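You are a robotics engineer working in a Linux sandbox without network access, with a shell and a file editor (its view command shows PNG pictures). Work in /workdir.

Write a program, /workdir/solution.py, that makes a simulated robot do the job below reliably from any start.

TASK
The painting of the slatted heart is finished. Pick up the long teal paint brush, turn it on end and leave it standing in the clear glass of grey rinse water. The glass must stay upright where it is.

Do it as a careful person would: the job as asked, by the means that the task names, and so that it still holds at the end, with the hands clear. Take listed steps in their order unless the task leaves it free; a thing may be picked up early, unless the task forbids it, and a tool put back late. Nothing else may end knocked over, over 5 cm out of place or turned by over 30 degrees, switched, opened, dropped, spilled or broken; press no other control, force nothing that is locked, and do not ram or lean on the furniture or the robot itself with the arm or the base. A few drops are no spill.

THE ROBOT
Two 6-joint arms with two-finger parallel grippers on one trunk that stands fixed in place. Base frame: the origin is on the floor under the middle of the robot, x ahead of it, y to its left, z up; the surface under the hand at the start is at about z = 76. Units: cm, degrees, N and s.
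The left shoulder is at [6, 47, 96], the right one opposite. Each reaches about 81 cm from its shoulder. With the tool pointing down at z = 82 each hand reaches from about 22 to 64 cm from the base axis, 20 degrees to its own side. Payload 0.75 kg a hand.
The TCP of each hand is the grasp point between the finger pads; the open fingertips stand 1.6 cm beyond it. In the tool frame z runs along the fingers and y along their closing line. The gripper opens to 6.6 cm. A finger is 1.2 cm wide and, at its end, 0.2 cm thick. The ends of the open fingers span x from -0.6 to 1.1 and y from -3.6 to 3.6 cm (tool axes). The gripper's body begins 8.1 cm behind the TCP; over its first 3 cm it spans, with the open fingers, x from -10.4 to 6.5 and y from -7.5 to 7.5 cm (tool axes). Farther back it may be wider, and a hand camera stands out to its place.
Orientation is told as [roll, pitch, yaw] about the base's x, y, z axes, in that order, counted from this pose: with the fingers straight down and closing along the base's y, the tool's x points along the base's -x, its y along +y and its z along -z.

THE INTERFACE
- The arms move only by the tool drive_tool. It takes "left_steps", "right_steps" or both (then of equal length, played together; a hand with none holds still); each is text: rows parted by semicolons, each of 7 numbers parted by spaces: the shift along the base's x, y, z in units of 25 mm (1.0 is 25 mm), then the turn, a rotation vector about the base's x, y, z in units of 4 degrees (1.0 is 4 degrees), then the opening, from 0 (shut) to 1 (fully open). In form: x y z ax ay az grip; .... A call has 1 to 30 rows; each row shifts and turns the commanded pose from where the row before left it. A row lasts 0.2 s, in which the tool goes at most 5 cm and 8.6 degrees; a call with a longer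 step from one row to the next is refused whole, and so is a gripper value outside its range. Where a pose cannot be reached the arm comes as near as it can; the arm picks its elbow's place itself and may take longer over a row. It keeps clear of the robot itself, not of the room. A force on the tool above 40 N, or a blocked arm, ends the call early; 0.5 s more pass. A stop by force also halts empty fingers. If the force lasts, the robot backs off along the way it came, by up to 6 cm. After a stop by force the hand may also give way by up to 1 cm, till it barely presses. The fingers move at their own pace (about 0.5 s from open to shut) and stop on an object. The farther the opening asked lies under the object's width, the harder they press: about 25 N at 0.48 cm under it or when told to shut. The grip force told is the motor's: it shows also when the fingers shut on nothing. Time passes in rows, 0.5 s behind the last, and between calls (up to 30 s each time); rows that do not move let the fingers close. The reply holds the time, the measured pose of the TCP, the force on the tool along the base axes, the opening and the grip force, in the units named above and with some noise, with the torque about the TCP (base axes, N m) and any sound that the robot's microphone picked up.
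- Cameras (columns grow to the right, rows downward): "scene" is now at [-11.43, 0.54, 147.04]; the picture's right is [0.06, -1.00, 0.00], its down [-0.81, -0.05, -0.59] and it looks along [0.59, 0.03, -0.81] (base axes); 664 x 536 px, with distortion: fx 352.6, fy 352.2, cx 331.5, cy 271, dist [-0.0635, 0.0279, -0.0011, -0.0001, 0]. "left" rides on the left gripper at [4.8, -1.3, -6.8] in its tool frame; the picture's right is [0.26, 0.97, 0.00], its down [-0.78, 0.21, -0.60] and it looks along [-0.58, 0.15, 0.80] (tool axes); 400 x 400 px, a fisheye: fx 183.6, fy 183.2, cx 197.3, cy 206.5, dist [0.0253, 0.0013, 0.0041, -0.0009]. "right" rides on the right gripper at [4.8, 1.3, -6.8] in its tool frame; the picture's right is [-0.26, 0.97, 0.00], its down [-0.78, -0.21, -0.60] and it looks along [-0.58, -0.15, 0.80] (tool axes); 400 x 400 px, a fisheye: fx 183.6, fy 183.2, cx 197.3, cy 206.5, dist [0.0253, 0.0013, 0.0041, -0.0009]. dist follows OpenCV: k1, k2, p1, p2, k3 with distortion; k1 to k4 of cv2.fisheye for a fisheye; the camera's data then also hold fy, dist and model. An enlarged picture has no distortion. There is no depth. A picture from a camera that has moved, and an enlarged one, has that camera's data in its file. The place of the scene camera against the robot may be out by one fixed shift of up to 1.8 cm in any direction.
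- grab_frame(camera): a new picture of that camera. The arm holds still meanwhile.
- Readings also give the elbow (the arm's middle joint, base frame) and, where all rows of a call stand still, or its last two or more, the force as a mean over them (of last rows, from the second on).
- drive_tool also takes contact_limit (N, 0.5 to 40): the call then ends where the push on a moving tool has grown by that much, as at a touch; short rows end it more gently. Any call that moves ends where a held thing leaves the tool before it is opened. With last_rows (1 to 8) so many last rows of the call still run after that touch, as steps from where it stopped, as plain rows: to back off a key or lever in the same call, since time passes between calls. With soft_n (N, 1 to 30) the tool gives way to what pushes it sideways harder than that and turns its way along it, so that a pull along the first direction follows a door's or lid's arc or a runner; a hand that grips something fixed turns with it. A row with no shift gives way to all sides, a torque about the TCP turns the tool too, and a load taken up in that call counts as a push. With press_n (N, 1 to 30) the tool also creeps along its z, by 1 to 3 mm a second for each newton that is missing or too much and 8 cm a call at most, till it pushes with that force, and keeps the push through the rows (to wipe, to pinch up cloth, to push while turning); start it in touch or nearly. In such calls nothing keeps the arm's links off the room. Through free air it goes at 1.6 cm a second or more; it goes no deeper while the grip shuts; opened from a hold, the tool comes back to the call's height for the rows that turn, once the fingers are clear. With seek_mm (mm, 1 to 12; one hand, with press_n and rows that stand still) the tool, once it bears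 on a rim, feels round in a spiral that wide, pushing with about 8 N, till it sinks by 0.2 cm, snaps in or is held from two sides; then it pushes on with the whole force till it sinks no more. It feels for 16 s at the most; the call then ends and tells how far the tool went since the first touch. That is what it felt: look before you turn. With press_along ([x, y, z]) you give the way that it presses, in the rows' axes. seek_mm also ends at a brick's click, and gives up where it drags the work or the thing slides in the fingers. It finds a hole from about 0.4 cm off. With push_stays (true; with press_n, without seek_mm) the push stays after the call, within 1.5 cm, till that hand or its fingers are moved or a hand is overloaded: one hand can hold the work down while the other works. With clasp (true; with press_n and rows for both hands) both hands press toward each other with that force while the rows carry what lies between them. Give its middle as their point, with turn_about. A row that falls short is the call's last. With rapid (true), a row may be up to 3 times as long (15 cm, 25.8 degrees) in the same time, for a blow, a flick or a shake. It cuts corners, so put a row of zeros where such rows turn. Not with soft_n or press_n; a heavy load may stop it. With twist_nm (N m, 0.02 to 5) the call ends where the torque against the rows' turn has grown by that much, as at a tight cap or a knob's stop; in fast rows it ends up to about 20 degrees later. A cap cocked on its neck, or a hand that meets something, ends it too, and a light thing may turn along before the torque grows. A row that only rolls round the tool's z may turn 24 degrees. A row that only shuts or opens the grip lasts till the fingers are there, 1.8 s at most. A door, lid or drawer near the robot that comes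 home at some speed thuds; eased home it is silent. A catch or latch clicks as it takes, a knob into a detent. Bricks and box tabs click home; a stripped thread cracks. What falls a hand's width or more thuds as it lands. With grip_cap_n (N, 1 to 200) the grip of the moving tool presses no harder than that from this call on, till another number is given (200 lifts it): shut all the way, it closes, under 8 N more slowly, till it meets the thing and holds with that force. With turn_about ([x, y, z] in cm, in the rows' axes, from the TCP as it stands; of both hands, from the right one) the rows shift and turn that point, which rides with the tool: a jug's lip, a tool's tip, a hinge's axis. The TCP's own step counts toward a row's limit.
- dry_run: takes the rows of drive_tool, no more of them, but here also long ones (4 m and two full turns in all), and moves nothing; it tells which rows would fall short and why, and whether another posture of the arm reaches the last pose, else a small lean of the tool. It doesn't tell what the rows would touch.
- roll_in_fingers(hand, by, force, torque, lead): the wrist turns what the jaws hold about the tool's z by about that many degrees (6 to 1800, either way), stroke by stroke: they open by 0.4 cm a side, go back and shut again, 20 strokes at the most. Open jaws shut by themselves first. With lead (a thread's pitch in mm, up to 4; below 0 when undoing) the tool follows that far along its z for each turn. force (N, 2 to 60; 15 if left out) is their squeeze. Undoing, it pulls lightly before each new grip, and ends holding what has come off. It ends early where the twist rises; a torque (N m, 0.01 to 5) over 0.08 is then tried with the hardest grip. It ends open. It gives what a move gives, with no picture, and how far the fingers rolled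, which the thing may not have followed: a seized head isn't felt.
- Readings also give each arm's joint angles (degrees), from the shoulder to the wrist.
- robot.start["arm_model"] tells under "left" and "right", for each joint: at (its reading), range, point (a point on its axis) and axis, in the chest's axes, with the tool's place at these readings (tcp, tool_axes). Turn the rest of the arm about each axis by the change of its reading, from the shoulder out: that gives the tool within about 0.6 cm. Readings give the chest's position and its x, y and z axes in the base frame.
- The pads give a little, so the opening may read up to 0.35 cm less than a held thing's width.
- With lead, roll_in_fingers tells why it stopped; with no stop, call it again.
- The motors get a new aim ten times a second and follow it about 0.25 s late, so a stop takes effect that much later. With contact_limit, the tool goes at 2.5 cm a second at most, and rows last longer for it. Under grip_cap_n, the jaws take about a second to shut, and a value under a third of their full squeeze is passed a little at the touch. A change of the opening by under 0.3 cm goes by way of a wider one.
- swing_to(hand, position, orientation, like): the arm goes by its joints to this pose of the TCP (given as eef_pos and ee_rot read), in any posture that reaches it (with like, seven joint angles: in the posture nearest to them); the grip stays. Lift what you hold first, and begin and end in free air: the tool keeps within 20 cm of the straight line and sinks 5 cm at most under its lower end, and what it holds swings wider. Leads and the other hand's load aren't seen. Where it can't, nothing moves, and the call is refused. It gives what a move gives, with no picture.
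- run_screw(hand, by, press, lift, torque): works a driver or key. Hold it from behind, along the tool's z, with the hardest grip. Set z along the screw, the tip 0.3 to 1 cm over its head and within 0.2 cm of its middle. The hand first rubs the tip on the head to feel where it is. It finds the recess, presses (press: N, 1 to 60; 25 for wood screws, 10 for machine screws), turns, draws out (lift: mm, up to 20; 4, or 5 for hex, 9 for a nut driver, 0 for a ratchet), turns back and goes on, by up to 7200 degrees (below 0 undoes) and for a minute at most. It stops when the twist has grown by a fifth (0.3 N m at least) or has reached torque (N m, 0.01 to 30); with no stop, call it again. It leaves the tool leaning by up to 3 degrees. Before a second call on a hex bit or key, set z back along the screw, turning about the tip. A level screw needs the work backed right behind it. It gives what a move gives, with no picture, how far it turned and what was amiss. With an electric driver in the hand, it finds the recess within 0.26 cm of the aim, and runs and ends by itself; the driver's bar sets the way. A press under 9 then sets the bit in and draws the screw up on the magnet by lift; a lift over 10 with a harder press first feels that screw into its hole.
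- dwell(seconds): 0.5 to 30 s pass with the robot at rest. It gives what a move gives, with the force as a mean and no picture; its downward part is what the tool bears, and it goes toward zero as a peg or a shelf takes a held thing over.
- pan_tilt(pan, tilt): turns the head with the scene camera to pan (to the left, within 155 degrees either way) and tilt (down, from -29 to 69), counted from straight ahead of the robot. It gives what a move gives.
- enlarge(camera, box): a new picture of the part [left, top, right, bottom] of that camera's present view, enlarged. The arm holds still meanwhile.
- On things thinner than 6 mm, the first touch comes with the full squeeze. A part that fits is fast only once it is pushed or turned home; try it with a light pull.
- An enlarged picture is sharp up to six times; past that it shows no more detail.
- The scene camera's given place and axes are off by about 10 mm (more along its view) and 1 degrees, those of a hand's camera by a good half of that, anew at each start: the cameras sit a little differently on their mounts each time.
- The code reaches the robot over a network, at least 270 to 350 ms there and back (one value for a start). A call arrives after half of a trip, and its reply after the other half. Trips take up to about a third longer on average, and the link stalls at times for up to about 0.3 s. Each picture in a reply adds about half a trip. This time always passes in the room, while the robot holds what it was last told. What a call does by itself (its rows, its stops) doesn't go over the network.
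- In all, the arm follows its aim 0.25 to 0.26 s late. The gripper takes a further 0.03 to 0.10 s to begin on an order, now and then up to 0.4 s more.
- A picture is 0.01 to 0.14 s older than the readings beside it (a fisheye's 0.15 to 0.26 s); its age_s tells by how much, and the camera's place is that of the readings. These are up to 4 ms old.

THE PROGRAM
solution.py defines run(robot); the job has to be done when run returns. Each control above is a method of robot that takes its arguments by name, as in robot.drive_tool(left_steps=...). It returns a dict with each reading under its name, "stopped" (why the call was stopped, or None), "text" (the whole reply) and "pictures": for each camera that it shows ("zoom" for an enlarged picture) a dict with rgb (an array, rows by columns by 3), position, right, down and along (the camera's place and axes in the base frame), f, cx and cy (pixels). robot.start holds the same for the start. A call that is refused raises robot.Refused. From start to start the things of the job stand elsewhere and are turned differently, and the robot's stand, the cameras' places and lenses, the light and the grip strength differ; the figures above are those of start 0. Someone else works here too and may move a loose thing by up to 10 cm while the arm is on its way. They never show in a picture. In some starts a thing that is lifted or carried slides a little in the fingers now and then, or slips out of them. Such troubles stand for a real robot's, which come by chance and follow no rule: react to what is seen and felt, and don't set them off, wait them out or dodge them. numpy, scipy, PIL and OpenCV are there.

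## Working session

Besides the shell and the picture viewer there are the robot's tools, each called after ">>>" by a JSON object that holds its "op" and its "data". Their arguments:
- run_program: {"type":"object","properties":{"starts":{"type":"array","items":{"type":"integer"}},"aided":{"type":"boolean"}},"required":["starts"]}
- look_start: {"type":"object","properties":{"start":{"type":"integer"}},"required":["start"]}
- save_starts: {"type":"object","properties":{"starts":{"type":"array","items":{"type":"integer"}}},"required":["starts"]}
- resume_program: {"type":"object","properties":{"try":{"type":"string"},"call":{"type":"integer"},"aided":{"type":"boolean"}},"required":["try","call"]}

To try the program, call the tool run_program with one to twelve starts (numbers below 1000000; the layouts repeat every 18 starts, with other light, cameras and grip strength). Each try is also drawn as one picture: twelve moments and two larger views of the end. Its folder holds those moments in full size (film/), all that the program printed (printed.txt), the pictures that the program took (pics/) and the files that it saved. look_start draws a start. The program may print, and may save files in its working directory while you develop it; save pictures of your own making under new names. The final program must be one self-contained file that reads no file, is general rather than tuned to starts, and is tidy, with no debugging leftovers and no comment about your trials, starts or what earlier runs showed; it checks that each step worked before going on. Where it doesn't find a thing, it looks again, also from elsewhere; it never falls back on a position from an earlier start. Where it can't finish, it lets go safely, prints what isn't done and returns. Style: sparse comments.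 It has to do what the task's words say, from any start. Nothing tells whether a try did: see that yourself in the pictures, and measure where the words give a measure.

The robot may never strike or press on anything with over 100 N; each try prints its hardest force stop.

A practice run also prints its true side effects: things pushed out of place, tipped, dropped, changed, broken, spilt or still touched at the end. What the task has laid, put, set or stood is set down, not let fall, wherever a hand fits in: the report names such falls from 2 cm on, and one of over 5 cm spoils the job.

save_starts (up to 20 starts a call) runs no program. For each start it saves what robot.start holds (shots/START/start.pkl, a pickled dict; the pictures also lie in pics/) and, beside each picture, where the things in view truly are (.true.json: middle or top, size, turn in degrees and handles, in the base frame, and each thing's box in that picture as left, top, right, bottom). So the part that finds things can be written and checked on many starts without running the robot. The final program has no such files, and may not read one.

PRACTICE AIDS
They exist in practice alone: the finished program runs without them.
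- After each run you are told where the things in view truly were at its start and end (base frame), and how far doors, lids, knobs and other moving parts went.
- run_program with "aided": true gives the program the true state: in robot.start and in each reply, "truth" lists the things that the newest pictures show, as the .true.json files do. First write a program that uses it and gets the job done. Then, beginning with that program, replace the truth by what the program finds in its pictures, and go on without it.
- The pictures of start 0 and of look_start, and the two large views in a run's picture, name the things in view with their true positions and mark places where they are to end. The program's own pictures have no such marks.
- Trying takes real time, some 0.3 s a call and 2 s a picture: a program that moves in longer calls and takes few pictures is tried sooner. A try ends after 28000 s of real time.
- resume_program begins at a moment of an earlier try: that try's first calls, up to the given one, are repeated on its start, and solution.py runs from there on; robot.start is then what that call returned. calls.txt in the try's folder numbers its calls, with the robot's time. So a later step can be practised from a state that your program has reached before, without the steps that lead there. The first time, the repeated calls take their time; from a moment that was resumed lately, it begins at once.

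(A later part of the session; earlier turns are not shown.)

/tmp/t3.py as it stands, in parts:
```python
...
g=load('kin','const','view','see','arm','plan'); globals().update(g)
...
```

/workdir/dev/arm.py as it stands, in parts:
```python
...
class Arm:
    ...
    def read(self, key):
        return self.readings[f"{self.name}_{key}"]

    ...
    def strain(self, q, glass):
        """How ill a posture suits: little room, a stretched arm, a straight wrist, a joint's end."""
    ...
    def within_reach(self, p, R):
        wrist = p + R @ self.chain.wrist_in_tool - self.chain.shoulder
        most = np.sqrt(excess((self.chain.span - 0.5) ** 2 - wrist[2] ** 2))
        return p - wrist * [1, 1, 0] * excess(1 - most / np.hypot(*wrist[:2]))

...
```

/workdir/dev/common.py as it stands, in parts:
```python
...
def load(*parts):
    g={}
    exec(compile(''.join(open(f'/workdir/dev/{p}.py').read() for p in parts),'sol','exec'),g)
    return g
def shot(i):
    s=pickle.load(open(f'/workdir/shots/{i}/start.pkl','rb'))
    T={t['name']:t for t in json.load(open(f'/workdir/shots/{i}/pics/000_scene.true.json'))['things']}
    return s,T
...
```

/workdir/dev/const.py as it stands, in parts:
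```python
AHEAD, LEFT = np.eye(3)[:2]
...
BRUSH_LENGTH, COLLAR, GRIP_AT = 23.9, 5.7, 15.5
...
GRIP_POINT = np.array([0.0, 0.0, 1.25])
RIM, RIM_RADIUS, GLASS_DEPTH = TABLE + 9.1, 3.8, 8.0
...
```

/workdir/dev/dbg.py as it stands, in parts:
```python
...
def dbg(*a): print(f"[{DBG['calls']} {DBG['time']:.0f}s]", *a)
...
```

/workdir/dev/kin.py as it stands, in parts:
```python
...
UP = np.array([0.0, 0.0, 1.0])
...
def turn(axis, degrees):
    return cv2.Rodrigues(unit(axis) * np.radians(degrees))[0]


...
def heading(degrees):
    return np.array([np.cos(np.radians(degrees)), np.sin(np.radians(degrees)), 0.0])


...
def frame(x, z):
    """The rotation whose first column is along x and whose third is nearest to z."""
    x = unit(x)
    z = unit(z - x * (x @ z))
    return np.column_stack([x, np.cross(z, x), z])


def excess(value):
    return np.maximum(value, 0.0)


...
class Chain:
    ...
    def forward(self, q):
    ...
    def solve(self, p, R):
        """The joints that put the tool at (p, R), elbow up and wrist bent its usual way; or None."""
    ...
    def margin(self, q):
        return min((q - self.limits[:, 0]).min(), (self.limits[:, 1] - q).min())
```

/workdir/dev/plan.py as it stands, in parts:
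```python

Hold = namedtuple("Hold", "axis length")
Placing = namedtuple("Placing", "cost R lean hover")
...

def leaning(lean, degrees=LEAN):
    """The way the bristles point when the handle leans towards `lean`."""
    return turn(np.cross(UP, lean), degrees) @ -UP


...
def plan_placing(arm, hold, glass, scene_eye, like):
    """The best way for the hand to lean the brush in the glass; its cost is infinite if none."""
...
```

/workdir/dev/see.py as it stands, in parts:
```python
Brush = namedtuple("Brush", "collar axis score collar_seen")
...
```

View /workdir/runs/021_start14/film.png

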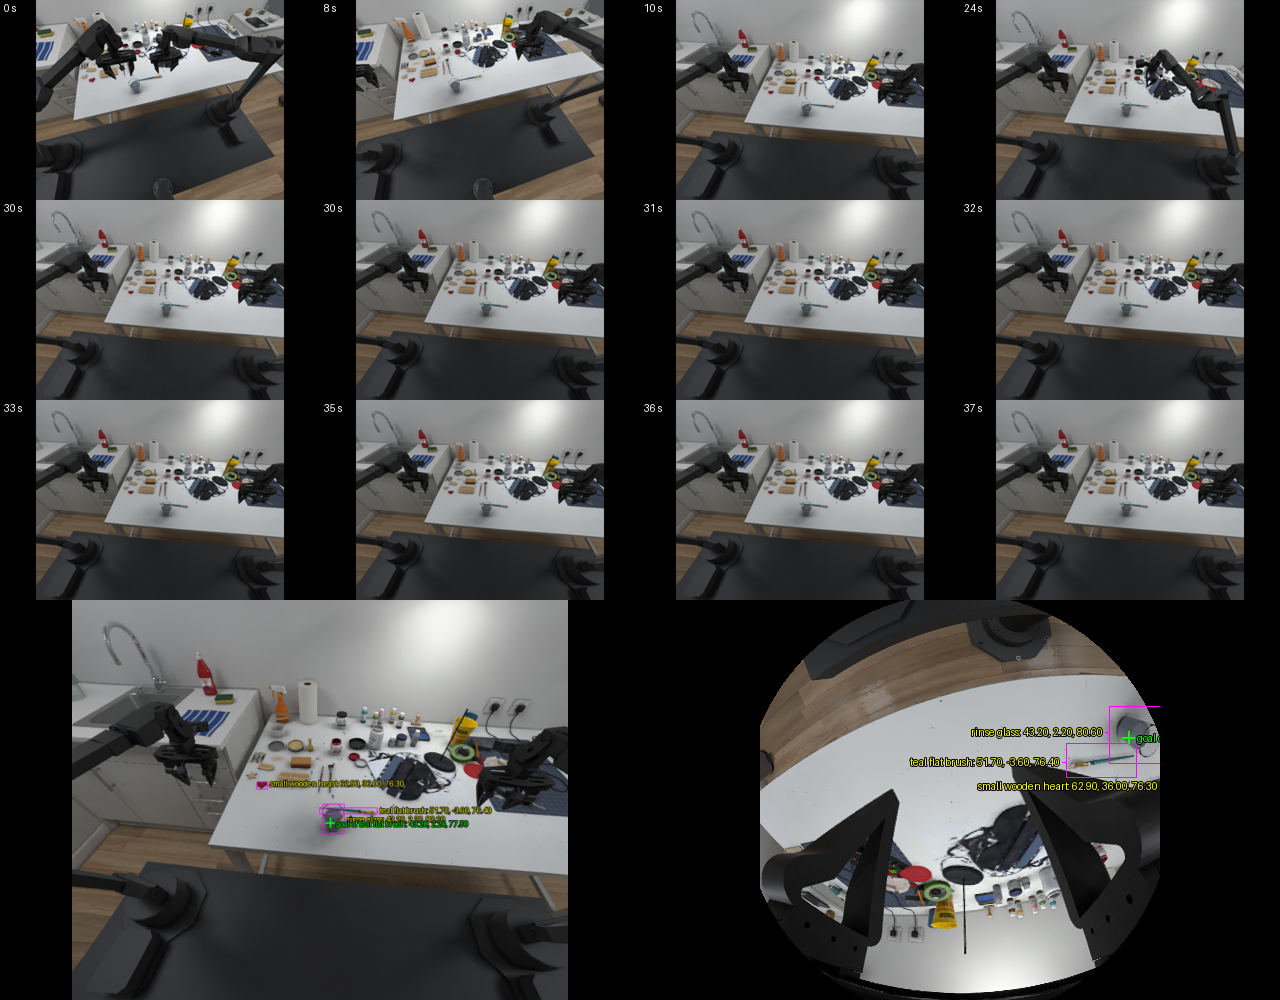

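```bash
cd /workdir && grep -v "sight\|fit cost\|TRUE" runs/021_start16/printed.txt | cut -c1-220 | head -120
```

```text
[0 0s] travel left lift 0 rows 14 room [5.0, 5.0, 5.0, 5.0, 5.0, 5.0] [ 14.52 -15.16 106.2    0.01  89.01  14.49]
[1 4s]    mv left [ 33.31  39.87 106.27] lag [ 0.31 -0.13  0.27] [-0.  1.  0.] F [13.8, -4.0, 7.8] w 6.58 0.1 [14, -14, 105, 1, 90, 14] 
[1 4s] travel right lift 0 rows 16 room [5.0, 5.0, 5.0, 5.0, 5.0, 5.0] [ 14.56 -15.12 106.16   0.01  89.01  14.49]
[2 8s]    mv right [ 33.1  -40.14 106.22] lag [ 0.1  -0.14  0.22] [ 0.  1. -0.] F [12.9, 4.1, 7.7] w 6.59 0.0 [14, -15, 105, 1, 90, 14] 
[4 10s] survey brush [ 37.34 -12.2   76.4 ] 130 20.4 glass [23.89 10.79 85.1 ] ([36.4, -12.9, 76.4], 130.0) [23.4, 10.2, 80.6]
[4 10s] plan right (0, 0) 1.1423734062936515
[4 10s] travel right lift 0 rows 14 room [5.0, 5.0, 5.0, 5.0, 5.0, 5.0] [43.66 24.61 83.2   0.05 72.2  93.85]
[5 16s]    mv right [ 39.32 -15.66  91.9 ] lag [-0.29 -0.74  0.25] [-1.  0.  0.] F [-12.2, -12.0, -0.8] w 4.62 0.2 [44, 24, 84, -1, 73, 94] 
[6 16s] hand look [ 36.16 -12.61  76.4 ] 128.9 score 21.0 True lateral -0.53 ([36.4, -12.9, 76.4], 130.0)
[7 19s]    mv right [ 38.58 -14.83  84.09] lag [-0.09 -0.19  0.69] [-0. -1. -0.] F [4.2, 3.4, 5.6] w 4.01 0.1 [45, 29, 92, 0, 58, 96] 
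[8 20s]    mv right [ 38.29 -15.19  83.54] lag [-0.19 -0.01  0.58] [-0. -1. -0.] F [-0.3, 0.8, 3.8] w 4.01 0.1 [44, 29, 93, 0, 58, 95] 
[9 20s] hand look [ 33.94 -22.62  76.4 ] 119.7 score 10.1 True lateral -7.47 ([34.4, -22.2, 76.4], 119.0)
Setback: the brush is not where it was
[10 22s]    mv right [ 38.2  -15.24  83.46] lag [-0.28 -0.06  0.5 ] [-0. -1. -0.] F [-2.5, -2.3, 2.9] w 4.01 0.0 [44, 29, 93, 0, 58, 95] 
[11 25s]    mv right [ 38.43 -15.12 104.8 ] lag [-0.05  0.06 -1.2 ] [-2.  1.  0.] F [-6.0, -5.4, -8.9] w 4.01 0.0 [44, 21, 63, 0, 98, 95] 
[12 26s]    mv right [ 38.43 -15.12 104.96] lag [-0.05  0.06 -1.04] [-2.  1.  0.] F [-0.1, 0.6, -5.0] w 6.6 0.0 [44, 21, 63, 0, 98, 95] 
[12 26s] travel right lift 0 rows 12 room [5.0, 5.0, 5.0, 5.0, 5.0, 5.0] [ 14.56 -15.12 106.16   0.01  89.01  14.49]
[13 30s]    mv right [ 33.16 -40.01 106.21] lag [ 0.16 -0.01  0.21] [ 1.  1. -0.] F [12.2, 3.8, 6.7] w 6.6 0.2 [14, -14, 105, 1, 90, 14] 
[14 30s] survey brush [ 34.46 -22.29  76.4 ] 119 20.4 glass [22.68 10.35 85.1 ] ([34.5, -22.1, 76.4], 119.0) [23.4, 10.2, 80.6]
[14 30s] plan right (0, 0) 1.2604960645080105
[14 30s] travel right lift 0 rows 12 room [5.0, 5.0, 5.0, 5.0, 5.0, 5.0] [ 35.59   8.25 107.89   0.05  63.86  96.51]
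[15 36s]    mv right [ 36.16 -25.7   92.4 ] lag [-0.02 -0.31  0.75] [-0. -1.  0.] F [-0.8, -0.9, 4.2] w 4.6 0.0 [36, 7, 108, 0, 64, 97] 
[16 36s] hand look [ 34.41 -22.04  76.4 ] 118.0 score 21.0 True lateral 0.16 ([34.5, -22.1, 76.4], 119.0)
[17 38s]    mv right [ 36.02 -25.06  83.78] lag [-0.07 -0.19  0.88] [-0. -1. -0.] F [4.0, 2.2, 6.2] w 4.0 0.1 [36, 16, 114, 0, 49, 99] 
[18 38s] hand look [ 34.32 -22.19  76.4 ] 118.1 score 18.4 True lateral -0.16 ([34.5, -22.1, 76.4], 119.0)
[19 40s]    mv right [ 35.97 -25.18  79.94] lag [-0.1  -0.05  0.77] [-0. -1.  0.] F [3.4, 3.6, 6.6] w 3.29 0.2 [36, 22, 115, 0, 44, 98] 
[20 42s]    mv right [ 35.96 -25.2   78.56] lag [-0.11 -0.07  0.83] [-0. -1.  0.] F [3.2, 4.1, 5.2] w 3.29 0.2 [36, 23, 116, 0, 41, 98] 
[21 44s]    mv right [ 35.96 -25.22  78.21] lag [-0.11 -0.09  0.83] [-0. -1.  0.] F [4.6, 2.9, 5.3] w 3.29 0.0 [36, 24, 116, 0, 40, 98] 
[22 45s]    mv right [ 35.95 -25.26  77.82] lag [-0.12 -0.13  0.79] [-0. -1.  0.] F [3.2, 2.6, 5.7] w 3.29 0.1 [36, 24, 116, 0, 40, 98] 
[23 46s]    mv right [ 35.97 -25.24  77.6 ] lag [-0.1  -0.11  0.92] [-0. -1.  0.] F [1.8, 0.9, 10.5] w 3.27 0.0 [36, 25, 116, 0, 40, 98] 
[24 47s]    mv right [ 36.01 -25.23  77.59] lag [-0.06 -0.1   1.26] [-0. -1. -0.] F [-1.8, -1.6, 18.9] w 3.2 0.0 [36, 25, 116, 0, 39, 98] 
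[25 49s]    mv right [ 36.06 -25.21  77.59] lag [-0.01 -0.08  1.61] [-0. -1. -0.] F [-2.3, -3.4, 29.2] w 3.16 0.0 [36, 25, 116, 0, 39, 98] 
[26 50s]    mv right [ 35.94 -25.25  77.6 ] lag [-0.13 -0.12  0.63] [-0. -1. -0.] F [0.0, 0.7, 5.2] w 3.3 0.1 [36, 25, 116, 0, 39, 98] 
[27 50s] hand look [ 34.37 -22.37  76.4 ] 118.1 score 16.8 False lateral -0.03 ([34.5, -22.1, 76.4], 119.0)
[28 52s]    mv right [ 35.9  -25.28  77.61] lag [-0.17 -0.15  0.64] [-0. -1. -0.] F [0.0, -0.5, 5.1] w 1.63 0.7 [36, 25, 116, 0, 40, 98] 
[29 53s]    mv right [ 35.86 -25.3   77.59] lag [-0.21 -0.17  0.62] [-0. -1. -0.] F [-3.7, -2.3, 4.0] w 0.66 32.8 [36, 25, 116, 0, 40, 98] 
[30 55s]    mv right [ 35.16 -25.72  81.16] lag [-0.91 -0.59 -0.81] [-1.  1. -0.] F [-2.3, -1.1, -9.9] w 0.66 33.2 [36, 20, 115, 0, 48, 98] 
[31 58s]    mv right [ 35.73 -25.38  94.77] lag [-0.34 -0.25 -9.23] [-1.  0. -0.] F [3.3, 1.1, 6.8] w 0.01 24.8 [36, 6, 104, 0, 71, 98] stopped in row 9 (right hand): the held thing left the tool; the commanded pose is n
Setback: right arm stopped: stopped in row 9 (right hand): the held thing left the tool; the commanded pose is now the measured one
[32 60s]    mv right [ 35.75 -25.36  94.64] lag [ 0.02  0.02 -0.13] [0. 0. 0.] F [0.1, 0.6, 1.7] w 2.59 0.1 [36, 6, 104, 0, 71, 98] 
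[33 62s]    mv right [ 35.74 -25.34 104.22] lag [ 0.01  0.04 -1.78] [-1.  2.  0.] F [0.0, -0.8, -8.7] w 2.59 0.1 [36, 4, 88, 0, 92, 98] 
[34 63s]    mv right [ 35.73 -25.36 104.53] lag [ 0.    0.02 -1.47] [-1.  2.  0.] F [6.9, 4.4, -0.7] w 6.61 0.0 [36, 4, 88, 0, 92, 98] 
[34 63s] travel right lift 0 rows 12 room [5.0, 5.0, 5.0, 5.0, 5.0, 5.0] [ 14.56 -15.12 106.16   0.01  89.01  14.49]
[35 67s]    mv right [ 33.18 -39.88 105.27] lag [ 0.18  0.12 -0.73] [-0.  1.  0.] F [12.7, 3.5, 6.5] w 6.61 0.0 [15, -14, 106, 0, 89, 14] 
[36 67s] survey brush [ 34.53 -25.97  76.4 ] 121 20.8 glass [22.51 10.43 85.1 ] ([34.8, -26.0, 76.4], 121.0) [23.4, 10.2, 80.6]
[36 67s] plan right (0, 0) 1.2680902476359164
[36 67s] travel right lift 0 rows 10 room [5.0, 5.0, 5.0, 5.0, 5.0, 5.0] [ 30.64   5.15 112.09   0.05  62.78  89.76]
[37 72s]    mv right [ 36.45 -29.23  91.43] lag [ 0.1  -0.22 -0.22] [-0.  0.  0.] F [4.7, 1.3, 5.9] w 4.61 0.1 [30, 5, 112, 0, 63, 89] 
[38 72s] hand look [ 34.65 -25.89  76.4 ] 119.9 score 19.9 True lateral 0.1 ([34.8, -26.0, 76.4], 121.0)
[39 74s]    mv right [ 36.29 -28.8   83.82] lag [-0.02 -0.06 -0.05] [ 0. -0.  0.] F [2.9, 1.1, 5.2] w 4.0 0.1 [31, 14, 118, 0, 48, 91] 
[40 74s] hand look [ 34.46 -25.83  76.4 ] 119.9 score 17.6 True lateral -0.11 ([34.8, -26.0, 76.4], 121.0)
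[41 76s]    mv right [ 36.3  -28.81  80.13] lag [0.05 0.04 0.03] [ 0. -0. -0.] F [4.0, 1.9, 4.9] w 3.29 0.2 [31, 19, 119, 0, 42, 91] 
[42 78s]    mv right [ 36.25 -28.83  78.34] lag [-0.    0.02 -0.13] [ 0. -0. -0.] F [2.9, 1.7, 5.4] w 3.29 0.1 [31, 22, 120, 0, 39, 91] 
[43 80s]    mv right [ 36.27 -28.86  77.98] lag [ 0.02 -0.01 -0.14] [ 0. -0. -0.] F [4.6, 3.2, 5.6] w 3.29 0.0 [31, 22, 120, 0, 38, 91] 
[44 81s]    mv right [ 36.24 -28.86  77.66] lag [-0.01 -0.01 -0.11] [ 0. -0. -0.] F [3.6, 1.5, 5.6] w 3.29 0.0 [31, 22, 120, 0, 38, 91] 
[45 82s]    mv right [ 36.28 -28.86  77.59] lag [ 0.03 -0.01  0.17] [ 0. -0. -0.] F [1.3, 0.2, 15.4] w 3.25 0.0 [31, 23, 120, 0, 37, 91] 
[46 84s]    mv right [ 36.3  -28.86  77.58] lag [ 0.05 -0.01  0.51] [ 0. -0. -0.] F [-0.1, -1.0, 25.0] w 3.22 0.1 [31, 23, 120, 0, 37, 91] 
[47 85s]    mv right [ 36.3  -28.83  77.6 ] lag [ 0.05  0.02 -0.39] [ 0. -0. -0.] F [1.6, -0.3, 1.6] w 3.3 0.1 [31, 23, 120, 0, 37, 91] 
[48 85s] hand look [ 34.61 -26.24  76.4 ] 120.0 score 16.8 False lateral -0.18 ([34.8, -26.0, 76.4], 121.0)
[49 87s]    mv right [ 36.13 -28.88  77.62] lag [-0.12 -0.03 -0.37] [0. 0. 0.] F [-0.6, -1.4, 3.0] w 1.58 0.6 [31, 23, 120, 0, 38, 91] 
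[50 88s]    mv right [ 36.07 -28.93  77.64] lag [-0.18 -0.08 -0.35] [-0.  0.  0.] F [-4.9, -3.7, 2.7] w 0.66 32.7 [31, 23, 120, 0, 38, 91] 
[51 90s]    mv right [ 35.47 -29.31  81.43] lag [-0.78 -0.46 -1.56] [-1.  2.  0.] F [-2.8, -2.7, -9.7] w 0.66 32.6 [31, 17, 119, 0, 46, 91] 
[52 93s]    mv right [ 36.12 -28.86 102.29] lag [-0.13 -0.01 -1.71] [-1.  2.  0.] F [-0.9, 0.0, -8.8] w 0.59 32.5 [31, 0, 97, 0, 85, 91] 
[52 93s] travel left lift 0 rows 16 room [5.0, 5.0, 5.0, 5.0, 5.0, 5.0] [ 76.45 -65.34 154.49  -8.22  41.66  11.65]
[53 98s]    mv left [ 12.69  27.74 102.03] lag [0.07 0.07 0.57] [ 0.  1. -0.] F [2.6, -6.3, 8.3] w 6.58 0.0 [73, -65, 153, -3, 43, 6] 
[54 98s] travel right lift 8 rows 40 room [5.0, 5.0, 5.0, 5.0, 5.0, np.float64(3.3)] [  55.37   29.17   88.47  112.1    54.23 -101.88]
[55 104s]    mv right [ 27.38  -5.25 108.59] lag [ 1.25 -7.73 -2.13] [-29.  17. -11.] F [2.4, 4.3, -1.7] w 0.0 25.9 [43, 7, 93, 57, 70, -8] stopped in row 24 (right hand): the held thing left the tool; the commanded pose
Setback: right arm stopped: stopped in row 24 (right hand): the held thing left the tool; the commanded pose is now the measured one
[56 106s]    mv right [ 27.41  -5.29 108.57] lag [ 0.03 -0.04 -0.02] [-0. -0. -0.] F [-3.5, -1.3, -0.4] w 2.57 0.0 [43, 7, 93, 57, 70, -8] 
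[57 107s]    mv right [ 27.41  -5.29 108.57] lag [ 0.03 -0.04 -0.02] [-0. -0. -0.] F [3.1, 2.0, 2.7] w 6.61 0.2 [43, 7, 93, 57, 70, -8] 
[63 107s] travel left lift 0 rows 16 room [5.0, 5.0, 5.0, 5.0, 5.0, 5.0] [ 14.52 -15.16 106.2    0.01  89.01  14.49]
[64 119s]    mv left [ 32.62  39.98 106.34] lag [-0.38 -0.02  0.34] [-1.  0. -0.] F [-10.8, 3.2, -8.3] w 6.58 0.1 [14, -16, 106, 1, 90, 14] 
[64 119s] travel right lift 0 rows 16 room [5.0, 5.0, 5.0, 5.0, 5.0, 5.0] [ 14.56 -15.12 106.16   0.01  89.01  14.49]
[65 123s]    mv right [ 33.16 -39.98 106.69] lag [0.16 0.02 0.69] [0. 0. 1.] F [12.6, 4.0, 5.5] w 6.61 0.1 [14, -15, 105, 0, 90, 13] 
[66 123s] survey brush [31.74  0.83 76.4 ] -100 19.5 glass [22.4  10.53 85.1 ] ([32.5, 0.3, 76.4], -101.0) [23.4, 10.2, 80.6]
[66 123s] plan left (0, -7) 2.8650070540395554
[66 123s] travel left lift 0 rows 20 room [5.0, 5.0, 5.0, 5.0, 5.0, 5.0] [ 54.83  38.78  59.45   4.94  86.75 133.96]
[67 130s]    mv left [34.24  4.55 91.59] lag [0.03 0.55 0.05] [ 1. -0. -0.] F [-14.7, 19.6, -3.1] w 4.6 0.1 [55, 38, 60, 4, 87, 134] 
[68 130s] hand look [32.42  0.39 76.4 ] -103.3 score 20.7 True lateral 0.66 ([32.5, 0.3, 76.4], -101.0)
[69 133s]    mv left [34.23  3.15 84.15] lag [0.16 0.06 0.61] [ 0. -1.  1.] F [3.7, -3.9, 5.5] w 4.0 0.1 [56, 44, 64, 5, 76, 132] 
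[70 134s]    mv left [33.92  3.47 83.53] lag [-0.02 -0.12  0.54] [ 0. -1.  1.] F [3.1, -5.1, 5.3] w 4.0 0.0 [56, 44, 65, 5, 76, 131] 
[71 134s] hand look [32.56  0.18 76.4 ] -103.1 score 18.1 True lateral 0.43 ([32.5, 0.3, 76.4], -101.0)
[72 136s]    mv left [33.94  3.59 79.98] lag [ 0.13 -0.07  0.5 ] [ 0. -1.  0.] F [3.6, -4.2, 5.3] w 3.3 0.0 [55, 47, 67, 5, 71, 130] 
[73 137s]    mv left [33.82  3.72 78.43] lag [0.01 0.06 0.43] [ 0. -1.  0.] F [3.5, -5.7, 5.3] w 3.3 0.0 [55, 48, 68, 5, 69, 130] 
[74 139s]    mv left [33.74  3.81 78.13] lag [-0.07  0.15  0.48] [ 0. -1.  0.] F [0.4, -0.8, 4.8] w 3.3 0.1 [55, 48, 69, 5, 68, 130] 
[75 140s]    mv left [33.73  3.88 77.73] lag [-0.08  0.22  0.43] [ 0. -0.  0.] F [-0.2, 1.0, 3.9] w 3.3 0.1 [55, 49, 69, 5, 68, 130] 
[76 141s]    mv left [33.76  3.89 77.64] lag [-0.05  0.23  0.69] [ 0. -0.  0.] F [-6.4, 10.4, 9.6] w 3.25 0.1 [55, 49, 69, 5, 68, 130] 
[77 142s]    mv left [33.79  3.89 77.63] lag [-0.02  0.23  1.03] [ 0. -0.  0.] F [-4.6, 7.8, 14.0] w 3.21 0.1 [55, 49, 69, 5, 68, 130] 
[78 144s]    mv left [33.76  3.89 77.64] lag [-0.05  0.23  0.14] [ 0. -0.  0.] F [0.2, -1.0, 4.4] w 3.27 0.2 [55, 49, 69, 5, 68, 130] 
[79 144s] hand look [32.86  1.25 76.4 ] -103.1 score 16.8 False lateral 0.13 ([32.5, 0.3, 76.4], -101.0)
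[80 146s]    mv left [33.78  3.92 77.63] lag [-0.03  0.26  0.13] [ 0. -0.  0.] F [2.9, -3.6, 2.5] w 1.57 0.1 [55, 49, 69, 5, 68, 130] 
[81 147s]    mv left [33.8   3.89 77.55] lag [-0.01  0.23  0.85] [ 0. -1.  0.] F [1.0, -1.7, 11.1] w 1.53 0.1 [55, 49, 69, 5, 68, 130] 
[82 148s]    mv left [33.79  3.89 77.54] lag [-0.02  0.23  0.24] [ 0. -1.  0.] F [3.4, -1.6, 6.1] w 1.54 0.0 [55, 49, 69, 5, 68, 130] 
[83 149s]    mv left [33.76  3.89 77.55] lag [-0.05  0.23  0.25] [ 0. -1.  0.] F [-3.0, 5.3, 2.9] w 0.67 32.3 [55, 49, 69, 5, 68, 130] 
[84 151s]    mv left [33.2   4.52 80.15] lag [-0.61  0.86 -2.15] [ 3.  1. -0.] F [-1.3, 1.6, -8.5] w 0.67 32.8 [55, 47, 68, 5, 74, 130] 
[85 154s]    mv left [ 33.89   3.57 104.09] lag [ 0.08 -0.09  0.09] [ 0. -0. -0.] F [-15.1, 22.8, -10.3] w 0.67 33.8 [56, 46, 23, 5, 117, 134] 
[85 154s] travel right lift 0 rows 24 room [5.0, 5.0, 5.0, 5.0, 5.0, 5.0] [ 32.12   1.68 105.16  48.79  73.39 -96.1 ]
[86 161s]    mv right [ 29.87 -15.63 104.06] lag [-0.12 -0.69  0.65] [0. 0. 1.] F [-9.1, -5.7, -1.5] w 6.61 0.0 [31, 1, 105, 49, 76, -96] 
[87 161s] travel left lift 32 rows 48 room [np.float64(2.9), 5.0, 5.0, 5.0, 5.0, np.float64(3.3)] [  32.85   10.95  118.19   98.16   80.03 -106.88]
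[88 169s]    mv left [ 19.41  11.56 124.1 ] lag [ 0.66 -0.59 -0.43] [2. 2. 0.] F [12.4, -12.3, 10.5] w 0.67 33.1 [42, -4, 80, 62, 95, -10] 
[89 173s]    mv left [ 28.33   9.27 105.94] lag [-0.09 -0.07  0.56] [ 0.  0. -1.] F [2.4, -1.9, 5.7] w 0.66 33.3 [33, 11, 117, 97, 81, -105] 
[90 175s]    mv left [ 28.62   9.31 103.26] lag [ 0.08 -0.09  0.46] [ 0.  0. -1.] F [2.2, -2.8, 5.9] w 0.66 33.1 [33, 14, 118, 98, 82, -110] 
[92 175s] measure tip [-1.31  0.44  2.5 ] axis [-0.32  0.18 -0.93] hold [ 1.    0.03 -0.06] 16.39 G [24.23 10.59 85.52] centre err [-0.48  0.04 -1.08] foot [88.5, 111.1] glass [23.4, 10.2, 80.6] 0
[93 179s]    mv left [ 28.75   9.34 102.16] lag [-0.06  0.01  0.36] [ 0.  1. -1.] F [-4.0, 1.5, 4.2] w 0.66 33.3 [32, 16, 119, 99, 82, -112] 
[95 179s] measure tip [-1.23  0.55  1.53] axis [-0.33  0.18 -0.93] hold [ 1.    0.03 -0.06] 16.63 G [24.1  10.62 85.22] centre err [-0.42  0.09 -0.99] foot [87.5, 110.0] glass [23.4, 10.2, 80.6] 0
[96 183s]    mv left [29.16  9.13 98.21] lag [ 0.15 -0.03  0.44] [ 0.  0. -1.] F [2.0, -1.6, 5.4] w 0.66 32.6 [32, 22, 119, 99, 83, -119] 
[98 183s] measure tip [-0.9   0.3  -1.94] axis [-0.35  0.18 -0.92] hold [ 1.    0.   -0.05] 16.44 G [23.91 10.58 85.01] centre err [-0.25  0.08 -0.63] foot [83.5, 106.1] glass [23.4, 10.2, 80.6] 0
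[99 187s]    mv left [29.03  9.21 97.65] lag [ 0.16 -0.03  0.44] [ 0.  0. -1.] F [3.4, -1.6, 5.2] w 0.66 32.9 [32, 23, 119, 100, 83, -120] 
[101 187s] measure tip [-1.02  0.37 -2.49] axis [-0.34  0.18 -0.92] hold [ 1.    0.01 -0.05] 16.36 G [23.98 10.54 85.06] centre err [-0.21  0.07 -0.56] foot [82.9, 105.5] glass [23.4, 10.2, 80.6] 0
[102 192s]    mv left [28.95  9.27 94.54] lag [0.09 0.02 0.35] [ 0.  0. -1.] F [2.0, -1.6, 5.1] w 0.66 32.8 [32, 28, 119, 100, 84, -125] 
[104 192s] measure tip [-1.    0.45 -5.45] axis [-0.33  0.18 -0.93] hold [ 1.    0.02 -0.05] 16.19 G [24.1  10.53 85.02] centre err [-0.21  0.12 -0.4 ] foot [79.8, 102.4] glass [23.4, 10.2, 80.6] 0
[105 196s]    mv left [28.75  9.3  92.27] lag [-0.08  0.13  0.32] [ 1.  1. -1.] F [-6.8, 3.8, 7.0] w 0.66 33.4 [32, 32, 120, 101, 84, -128] 
[107 196s] measure tip [-1.22  0.63 -7.49] axis [-0.34  0.18 -0.92] hold [ 1.    0.02 -0.06] 15.99 G [24.12 10.42 85.  ] centre err [-0.17  0.15 -0.16] foot [77.6, 100.1] glass [23.4, 10.2, 80.6] 0
[108 200s]    mv left [28.77  9.25 92.23] lag [-0.06  0.08  0.28] [ 0.  1. -1.] F [-4.9, 4.5, 6.0] w 1.33 0.1 [33, 32, 119, 101, 84, -128] 
[110 202s]    mv left [28.79  9.24 92.25] lag [-0.04  0.07  0.3 ] [ 0.  1. -1.] F [-4.7, 3.6, 5.0] w 2.34 0.0 [33, 32, 119, 101, 84, -128] 
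[112 204s]    mv left [28.79  9.23 92.25] lag [-0.04  0.06  0.3 ] [ 0.  1. -1.] F [-3.2, 1.5, 4.5] w 3.65 0.0 [33, 32, 119, 101, 84, -128] 
[114 206s]    mv left [28.79  9.22 92.24] lag [-0.04  0.05  0.29] [ 0.  1. -1.] F [-3.2, 2.5, 3.0] w 5.25 0.0 [33, 32, 119, 101, 84, -128] 
[116 208s]    mv left [28.78  9.22 92.26] lag [-0.05  0.05  0.31] [ 0.  1. -1.] F [-3.5, 1.9, 5.5] w 6.53 0.0 [33, 32, 119, 101, 84, -128] 
[118 210s]    mv left [29.49  8.85 91.74] lag [-0.28  0.04  0.23] [ 0.  1. -1.] F [-11.0, 6.3, 6.9] w 6.53 0.0 [32, 34, 117, 101, 85, -128] 
[119 213s]    mv left [33.6  19.57 93.01] lag [-0.3  -0.26 -0.85] [ 1.  2. -1.] F [2.9, -2.0, -9.7] w 6.53 0.1 [14, 31, 119, 85, 94, -125] 
```

```bash
cd /workdir && cat /tmp/t3.py; cat dev/common.py; python3 - <<'E'
import json,glob
for k in range(18):
    T=json.load(open(glob.glob(f'shots/{k}/**/*scene*.true.json',recursive=True)[0]))
    T=T if isinstance(T,list) else T.get('things',T)
    d={t['name']:t for t in T}
    b=d.get('teal flat brush');g=d.get('rinse glass')
    print(k,b and (b['centre'],b['yaw']),g and g['centre'], [ (n,t['centre'][:2]) for n,t in d.items() if n not in('teal flat brush','rinse glass')][:3])
E
```

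```text
import sys; sys.path.insert(0,'dev')
from common import *
import numpy as np
g=load('kin','const','view','see','arm','plan'); globals().update(g)
np.set_printoptions(precision=1,suppress=True,linewidth=200)
I=lambda q:np.round(q).astype(int).tolist()
for i in range(18):
    s,T=shot(i); A={h:Arm(None,s,h) for h in('left','right')}
    B=np.array(T['teal flat brush']['centre']);u=heading(T['teal flat brush']['yaw']);G=np.array(T['rinse glass']['centre']);G[2]=RIM
    b=Brush(B+5.95*u,u,0,True); eye=np.array([-11,0.7,148.]); t=time.time(); O=[]
    for h in A:
      for c,sl,q in plan_grasps(A[h],b,G):
            P=plan_placing(A[h],fresh_hold(sl),G,eye,q); O.append((c+P.cost,c,h,sl,P,q))
    O.sort(key=lambda o:o[0]); tot,c,h,tilt,P,q=O[0]
    o=A['left' if h=='right' else 'right']
    print(i,f'{time.time()-t:.1f}s',h,tilt,f'{c:.1f} {P.cost:.1f}',I(q),end=' ')
    if P.R is None: print('none'); continue
    q=plan_watching(o,A[h],P,G,eye); p,R=o.chain.forward(q)[:2]
    print('hover',I(P.hover),'lean',P.lean[:2],'z',P.R[:,2],'watch',I(q),I(p+R@o.eye-G),R[:,2])
import json,pickle,glob,time,sys
from PIL import Image
def load(*parts):
    g={}
    exec(compile(''.join(open(f'/workdir/dev/{p}.py').read() for p in parts),'sol','exec'),g)
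    return g
def shot(i):
    s=pickle.load(open(f'/workdir/shots/{i}/start.pkl','rb'))
    T={t['name']:t for t in json.load(open(f'/workdir/shots/{i}/pics/000_scene.true.json'))['things']}
    return s,T
def runpic(path):
    import numpy as np
    p=json.load(open(path[:-4]+'.json')); p['rgb']=np.array(Image.open(path).convert('RGB')); return p
0 ([50.6, -24.2, 76.4], 92.0) [45.7, 16.6, 80.6] []
1 ([38.0, -10.4, 76.4], 139.0) [41.2, 13.2, 80.6] []
2 ([42.7, -15.9, 76.4], 4.0) [40.0, 12.7, 80.6] []
3 ([37.0, -18.7, 76.4], -116.0) [40.3, 10.6, 80.6] [('pine plaque', [58.0, 22.0]), ('fine brush', [59.9, 9.1]), ('small wooden heart', [52.9, 36.0])]
4 ([32.5, -10.7, 76.4], -75.0) [32.6, 19.9, 80.6] [('fine brush', [59.9, 9.1]), ('wide brush', [61.0, 4.6])]
5 ([33.8, -11.1, 76.4], -26.0) [37.3, 8.2, 80.6] []
6 ([34.5, -11.9, 76.4], 57.0) [32.5, 8.2, 80.6] []
7 ([32.0, -14.9, 76.4], -106.0) [43.9, 12.9, 80.6] [('pine plaque', [63.0, 17.0]), ('small wooden heart', [57.9, 31.0]), ('fine brush', [64.9, 4.1])]
8 ([32.9, -10.3, 76.4], -68.0) [42.9, 8.5, 80.6] []
9 ([34.3, 9.3, 76.4], -29.0) [52.0, 31.6, 80.6] [('small wooden heart', [57.9, 51.0]), ('pine plaque', [63.0, 37.0])]
10 ([46.2, -10.1, 76.4], 101.0) [33.9, 7.8, 80.6] [('pine plaque', [63.0, 27.0])]
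11 ([30.1, -17.4, 76.4], -84.0) [40.7, 10.3, 80.6] [('small wooden heart', [52.9, 26.0]), ('pine plaque', [58.0, 12.0]), ('fine brush', [59.9, -0.9])]
12 ([44.1, -11.5, 76.4], 90.0) [41.7, 11.1, 80.6] [('pine plaque', [58.0, 22.0]), ('small wooden heart', [52.9, 36.0]), ('fine brush', [59.9, 9.0])]
13 ([33.9, -21.0, 76.4], 36.0) [37.8, 8.9, 80.6] [('fine brush', [64.9, 14.0]), ('pine plaque', [63.0, 27.0]), ('wide brush', [66.0, 9.6])]
14 ([52.0, -8.8, 76.4], -91.0) [43.2, 2.2, 80.6] []
15 ([37.0, -10.8, 76.4], 99.0) [43.6, 11.1, 80.6] []
16 ([36.4, -12.9, 76.4], 130.0) [23.4, 10.2, 80.6] [('pine plaque', [58.0, 22.0]), ('fine brush', [59.9, 9.0]), ('wide brush', [61.0, 4.6])]
17 ([31.7, -13.2, 76.4], 70.0) [35.5, 29.5, 80.6] []
```

```bash
cd /workdir && cp -r dev dev_backup1 && python3 - <<'E'
import re
p=open('dev/plan.py').read()
old=p[p.index('Hold = namedtuple'):p.index('def leaning')]
new='''Grip = namedtuple("Grip", "pitch roll length")
Hold = namedtuple("Hold", "axis length")
Placing = namedtuple("Placing", "cost R lean hover")
PLAIN_GRIP = Grip(0, 0, GRIP_AT)
RELAY_COST = 8.0


def tip_in_tool(hold):
    return GRIP_POINT + hold.length * hold.axis


def fresh_hold(grip):
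    return Hold(turn(LEFT, -grip.pitch) @ AHEAD, grip.length)


def grasp_pose(arm, brush, grip, like=None):
    """(p, R, q) of the grip on a lying brush, a little askew if the wrist's range demands it."""
    slant = turn(AHEAD, grip.roll) @ turn(LEFT, grip.pitch)
    for skew in (0, 4, -4, 8, -8, 12, -12):
        R = frame(turn(UP, skew) @ brush.axis, -UP) @ slant
        p = brush.collar - (grip.length - COLLAR) * brush.axis - R @ GRIP_POINT
        q = arm.chain.solve(p, R)
        if q is not None and arm.chain.margin(q) > (7 if like is None else 3):
            if like is None or np.abs(q - like).max() < 70:
                return p, R, q
    return None, None, None


def awkwardness(grip):
    return (0.06 * abs(grip.pitch) + 0.1 * abs(grip.roll) + 0.3 * excess(abs(grip.roll) - 13)
            + 0.4 * abs(grip.length - GRIP_AT))


def plan_grip(arms, brush, glass, scene_eye):
    """The best (arm, grip) for the lying brush, and whether it can go straight on to the glass."""
    grips = [Grip(*values) for values in product(
        (0, 12, -12, 24, -24, 36, -36), (0, 7, -7, 13, -13, 20, -20, 27, -27), (GRIP_AT, 18, 20.5, 13, 10))]
    best, least, onward = None, np.inf, {}
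    for grip, arm in product(sorted(grips, key=awkwardness), arms):
        if awkwardness(grip) >= least:
            break
        q = grasp_pose(arm, brush, grip)[2]
        cost = awkwardness(grip) + arm.strain(q, glass)
        if cost < least:
            key = arm, grip.pitch, grip.length
            if key not in onward:
                onward[key] = plan_placing(arm, fresh_hold(grip), glass, scene_eye, q).cost
            cost += min(onward[key], RELAY_COST)
            if cost < least:
                best, least = (arm, grip, onward[key] < RELAY_COST), cost
    dbg('plan', best and (best[0].name, *best[1:]), round(least, 1))  # dbg
    return best


'''
open('dev/plan.py','w').write(p.replace(old,new))
E
cat > /tmp/t4.py <<'E'
import sys; sys.path.insert(0,'dev')
from common import *
import numpy as np
from multiprocessing import Pool
g=load('kin','const','view','see','arm','plan'); LOG=[]; g['dbg']=lambda *a:LOG.append(a); globals().update(g)
np.set_printoptions(precision=1,suppress=True,linewidth=200)
I=lambda q:np.round(q).astype(int).tolist()
def one(a):
    i,k=a
    s,T=shot(i); A=[Arm(None,s,h) for h in('left','right')]
    B=np.array(T['teal flat brush']['centre']);yaw=T['teal flat brush']['yaw'];G=np.array(T['rinse glass']['centre']);G[2]=RIM
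    r=np.random.default_rng(i*1000+k)
    while k:
        B2=B+r.uniform(3,10)*heading(r.uniform(0,360)); y2=yaw+r.uniform(-15,15)
        line=B2+np.linspace(-12,12,25)[:,None]*heading(y2)
        if np.linalg.norm((line-G)[:,:2],axis=1).min()>4 and line[:,0].min()>21: B,yaw=B2,y2;break
    u=heading(yaw)
    b=Brush(B+5.95*u,u,0,True); eye=np.array([-11,0.7,148.]); t=time.time()
    plan_grip(A,b,G,eye)
    return i,k,B[:2].round(1).tolist(),round(yaw),LOG[-1][1:],round(time.time()-t,1)
if __name__=='__main__':
    with Pool(4) as P: R=P.map(one,[(i,k) for i in range(18) for k in range(int(sys.argv[1]))])
    for r in R:
        if r[1]==0 or r[4][1]>5: print(r)
    print(len(R),max(r[-1] for r in R))
E
nproc; OMP_NUM_THREADS=1 python3 /tmp/t4.py 13
```

```text
2
(0, 0, [50.6, -24.2], 92, (('right', Grip(pitch=0, roll=0, length=15.5), np.True_), np.float64(1.9)), 2.7)
(1, 0, [38.0, -10.4], 139, (('right', Grip(pitch=0, roll=0, length=15.5), np.True_), np.float64(1.1)), 1.3)
(2, 0, [42.7, -15.9], 4, (('right', Grip(pitch=0, roll=0, length=15.5), np.True_), np.float64(0.7)), 0.2)
(3, 0, [37.0, -18.7], -116, (('right', Grip(pitch=0, roll=0, length=15.5), np.True_), np.float64(0.8)), 0.9)
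(4, 0, [32.5, -10.7], -75, (('right', Grip(pitch=0, roll=0, length=15.5), np.True_), np.float64(0.8)), 0.8)
(5, 0, [33.8, -11.1], -26, (('right', Grip(pitch=0, roll=0, length=15.5), np.True_), np.float64(0.6)), 0.2)
(6, 0, [34.5, -11.9], 57, (('right', Grip(pitch=0, roll=0, length=15.5), np.True_), np.float64(1.4)), 1.5)
(7, 0, [32.0, -14.9], -106, (('right', Grip(pitch=0, roll=0, length=15.5), np.True_), np.float64(0.9)), 0.8)
(8, 0, [32.9, -10.3], -68, (('right', Grip(pitch=0, roll=0, length=15.5), np.True_), np.float64(0.7)), 0.2)
(9, 0, [34.3, 9.3], -29, (('left', Grip(pitch=0, roll=0, length=15.5), np.True_), np.float64(0.9)), 0.8)
(10, 0, [46.2, -10.1], 101, (('right', Grip(pitch=0, roll=0, length=15.5), np.True_), np.float64(1.2)), 1.4)
(11, 0, [30.1, -17.4], -84, (('right', Grip(pitch=0, roll=0, length=15.5), np.True_), np.float64(0.8)), 0.7)
(12, 0, [44.1, -11.5], 90, (('right', Grip(pitch=0, roll=0, length=15.5), np.True_), np.float64(1.2)), 1.8)
(13, 0, [33.9, -21.0], 36, (('right', Grip(pitch=0, roll=0, length=15.5), np.True_), np.float64(0.8)), 0.4)
(14, 0, [52.0, -8.8], -91, (('right', Grip(pitch=-12, roll=7, length=15.5), np.True_), np.float64(4.0)), 4.7)
(14, 3, [56.5, -9.8], -103, (('right', Grip(pitch=-12, roll=13, length=13), np.True_), np.float64(6.5)), 5.9)
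(14, 7, [58.0, -7.5], -89, (('left', Grip(pitch=36, roll=13, length=20.5), np.True_), np.float64(8.4)), 6.0)
(14, 8, [57.8, -3.2], -98, (('left', Grip(pitch=36, roll=13, length=20.5), np.True_), np.float64(6.9)), 2.5)
(14, 10, [52.0, -1.3], -76, (('left', Grip(pitch=36, roll=0, length=20.5), np.True_), np.float64(5.6)), 3.6)
(14, 11, [47.7, -7.1], -88, (('right', Grip(pitch=-12, roll=0, length=15.5), np.True_), np.float64(5.1)), 4.4)
(14, 12, [58.7, -10.3], -92, (('right', Grip(pitch=-12, roll=20, length=13), np.True_), np.float64(9.1)), 6.4)
(15, 0, [37.0, -10.8], 99, (('right', Grip(pitch=0, roll=0, length=15.5), np.True_), np.float64(1.3)), 2.0)
(16, 0, [36.4, -12.9], 130, (('right', Grip(pitch=0, roll=0, length=15.5), np.True_), np.float64(1.2)), 1.7)
(17, 0, [31.7, -13.2], 70, (('right', Grip(pitch=0, roll=0, length=20.5), np.True_), np.float64(5.3)), 7.2)
(17, 1, [38.1, -15.5], 63, (('right', Grip(pitch=0, roll=0, length=20.5), np.True_), np.float64(5.3)), 4.2)
(17, 3, [30.1, -7.9], 75, (('right', Grip(pitch=0, roll=0, length=20.5), np.True_), np.float64(5.4)), 7.9)
(17, 4, [39.5, -9.9], 80, (('right', Grip(pitch=0, roll=0, length=20.5), np.True_), np.float64(5.2)), 5.6)
(17, 5, [29.2, -16.0], 78, (('right', Grip(pitch=0, roll=0, length=20.5), np.True_), np.float64(5.8)), 5.5)
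(17, 6, [29.8, -15.6], 62, (('right', Grip(pitch=0, roll=7, length=18), np.True_), np.float64(6.5)), 6.0)
(17, 7, [27.7, -13.1], 83, (('right', Grip(pitch=0, roll=7, length=20.5), np.True_), np.float64(6.0)), 6.9)
(17, 8, [31.8, -7.9], 84, (('right', Grip(pitch=0, roll=0, length=20.5), np.True_), np.float64(5.2)), 8.2)
(17, 10, [26.2, -8.5], 70, (('left', Grip(pitch=-12, roll=0, length=13), np.True_), np.float64(6.5)), 3.4)
(17, 11, [33.6, -9.5], 83, (('right', Grip(pitch=0, roll=0, length=20.5), np.True_), np.float64(5.2)), 4.0)
(17, 12, [26.9, -8.4], 78, (('left', Grip(pitch=-12, roll=0, length=13), np.True_), np.float64(6.1)), 5.3)
234 9.4
```

```bash
cd /workdir && cat > /tmp/t5.py <<'E'
import sys; sys.path.insert(0,'dev')
from common import *
import numpy as np
g=load('kin','const','view','see','arm','plan'); LOG=[]; g['dbg']=lambda *a:LOG.append(a); globals().update(g)
np.set_printoptions(precision=1,suppress=True,linewidth=200)
I=lambda q:np.round(q).astype(int).tolist()
for i in range(18):
    s,T=shot(i); A=[Arm(None,s,h) for h in('left','right')]
    B=np.array(T['teal flat brush']['centre']);u=heading(T['teal flat brush']['yaw']);G=np.array(T['rinse glass']['centre']);G[2]=RIM
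    b=Brush(B+5.95*u,u,0,True); eye=np.array([-11,0.7,148.])
    arm,grip,_=plan_grip(A,b,G,eye)
    p,R,q=grasp_pose(arm,b,grip)
    P=plan_placing(arm,fresh_hold(grip),G,eye,q)
    q0=arm.chain.solve(arm.within_reach(np.r_[p[:2],RIM+grip.length+4],R),R)
    path=[arm.chain.forward(q0+t*(P.hover-q0)) for t in np.linspace(0,1,7)]
    print(i,I(q0),I(P.hover),[I(f[0]) for f in path],'tipz',[round((f[0]+f[1]@tip_in_tool(fresh_hold(grip)))[2]) for f in path])
print(arm.chain.limits)
E
python3 /tmp/t5.py
```

```text
0 [23, 27, 54, 0, 99, 111] [48, 51, 48, 108, 27, -88] [[51, -28, 105], [51, -17, 103], [50, -7, 103], [49, 1, 105], [49, 7, 107], [49, 11, 107], [50, 14, 105]] tipz [103, 106, 106, 103, 99, 95, 91]
1 [44, 28, 53, 0, 99, 85] [48, 39, 71, 124, 33, -106] [[41, -13, 105], [38, -5, 103], [35, 1, 104], [35, 6, 106], [37, 10, 108], [41, 11, 108], [46, 11, 105]] tipz [103, 105, 104, 101, 98, 95, 91]
2 [43, 18, 68, 0, 94, -141] [49, 37, 75, 126, 34, -109] [[39, -16, 105], [36, -8, 103], [34, -1, 104], [34, 4, 106], [36, 8, 108], [40, 10, 108], [44, 10, 105]] tipz [103, 99, 96, 94, 93, 92, 91]
3 [44, 20, 66, 0, 94, -20] [43, 42, 65, 106, 49, -90] [[39, -15, 105], [37, -9, 103], [36, -3, 102], [36, 2, 103], [37, 6, 105], [41, 8, 106], [45, 9, 105]] tipz [103, 98, 94, 92, 91, 91, 91]
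4 [57, 24, 59, 0, 97, -48] [57, 43, 63, 120, 30, -100] [[32, -7, 105], [28, 0, 103], [25, 6, 104], [25, 12, 106], [27, 15, 107], [32, 18, 108], [37, 18, 105]] tipz [103, 96, 92, 91, 92, 93, 91]
5 [57, 18, 69, 0, 93, -97] [43, 35, 78, 110, 51, -97] [[30, -9, 105], [28, -5, 103], [27, -1, 102], [28, 3, 103], [31, 6, 105], [36, 7, 106], [42, 7, 105]] tipz [103, 97, 92, 90, 90, 90, 91]
6 [50, 11, 79, 0, 90, 165] [51, 24, 97, 133, 41, -119] [[32, -15, 105], [28, -9, 103], [25, -3, 104], [25, 2, 106], [27, 5, 108], [32, 7, 108], [37, 6, 105]] tipz [103, 107, 113, 112, 106, 98, 91]
7 [53, 18, 68, 0, 94, -21] [46, 41, 67, 122, 32, -104] [[33, -11, 105], [31, -4, 103], [30, 2, 104], [32, 7, 106], [36, 10, 107], [42, 11, 108], [48, 10, 105]] tipz [103, 97, 94, 92, 93, 93, 91]
8 [58, 25, 58, 0, 97, -54] [40, 41, 66, 106, 49, -91] [[31, -7, 105], [30, -2, 103], [30, 2, 102], [31, 5, 103], [35, 8, 105], [41, 8, 106], [48, 7, 105]] tipz [103, 97, 92, 90, 90, 91, 91]
9 [55, 15, 72, 0, 92, -154] [-1, 5, 127, 134, 52, -125] [[31, 11, 105], [30, 11, 103], [32, 11, 103], [36, 12, 105], [43, 16, 107], [50, 24, 108], [54, 36, 105]] tipz [103, 98, 95, 94, 93, 92, 91]
10 [39, 42, 28, 0, 110, 118] [43, 42, 65, 98, 66, -86] [[47, -14, 105], [44, -8, 102], [41, -4, 101], [38, 1, 102], [37, 4, 103], [37, 7, 105], [39, 8, 105]] tipz [103, 105, 106, 104, 99, 94, 91]
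11 [55, 10, 80, 0, 90, -41] [47, 34, 81, 129, 36, -112] [[30, -14, 105], [27, -7, 103], [26, -1, 104], [27, 4, 106], [32, 8, 108], [38, 9, 108], [45, 8, 105]] tipz [103, 97, 93, 92, 93, 93, 91]
12 [40, 30, 50, 0, 100, 130] [43, 45, 60, 104, 48, -87] [[44, -15, 105], [42, -9, 102], [40, -3, 102], [40, 2, 103], [40, 6, 105], [43, 9, 106], [47, 10, 105]] tipz [103, 106, 107, 105, 100, 95, 91]
13 [44, -3, 96, 0, 87, -164] [48, 29, 89, 131, 39, -115] [[31, -23, 105], [28, -15, 103], [27, -7, 104], [28, -1, 106], [32, 3, 108], [37, 6, 108], [42, 6, 105]] tipz [103, 101, 98, 96, 94, 92, 91]
14 [41, 44, 26, 4, 97, -48] [37, 35, 94, 142, 69, -127] [[49, -8, 105], [43, -4, 102], [39, 0, 102], [37, 2, 104], [38, 3, 107], [42, 2, 107], [47, -2, 105]] tipz [103, 97, 92, 91, 92, 92, 91]
15 [46, 19, 67, 0, 94, 127] [45, 38, 73, 125, 33, -108] [[38, -15, 105], [35, -7, 103], [34, -1, 104], [34, 5, 106], [37, 8, 108], [42, 9, 108], [48, 8, 105]] tipz [103, 107, 109, 106, 101, 97, 91]
16 [43, 19, 67, 0, 94, 93] [54, 29, 89, 112, 54, -102] [[39, -16, 105], [34, -9, 102], [30, -4, 102], [27, 1, 103], [26, 5, 105], [26, 8, 106], [29, 10, 105]] tipz [103, 105, 105, 102, 98, 94, 91]
17 [48, -3, 87, 0, 96, 158] [70, 54, 40, -123, 24, 144] [[29, -22, 110], [38, -18, 109], [45, -12, 111], [49, -5, 113], [49, 5, 115], [45, 14, 114], [38, 23, 110]] tipz [108, 108, 109, 108, 105, 99, 91]
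[[-175.  175.]
 [-104.   70.]
 [   2.  178.]
 [-175.  175.]
 [-105.  126.]
 [-175.  175.]]
```

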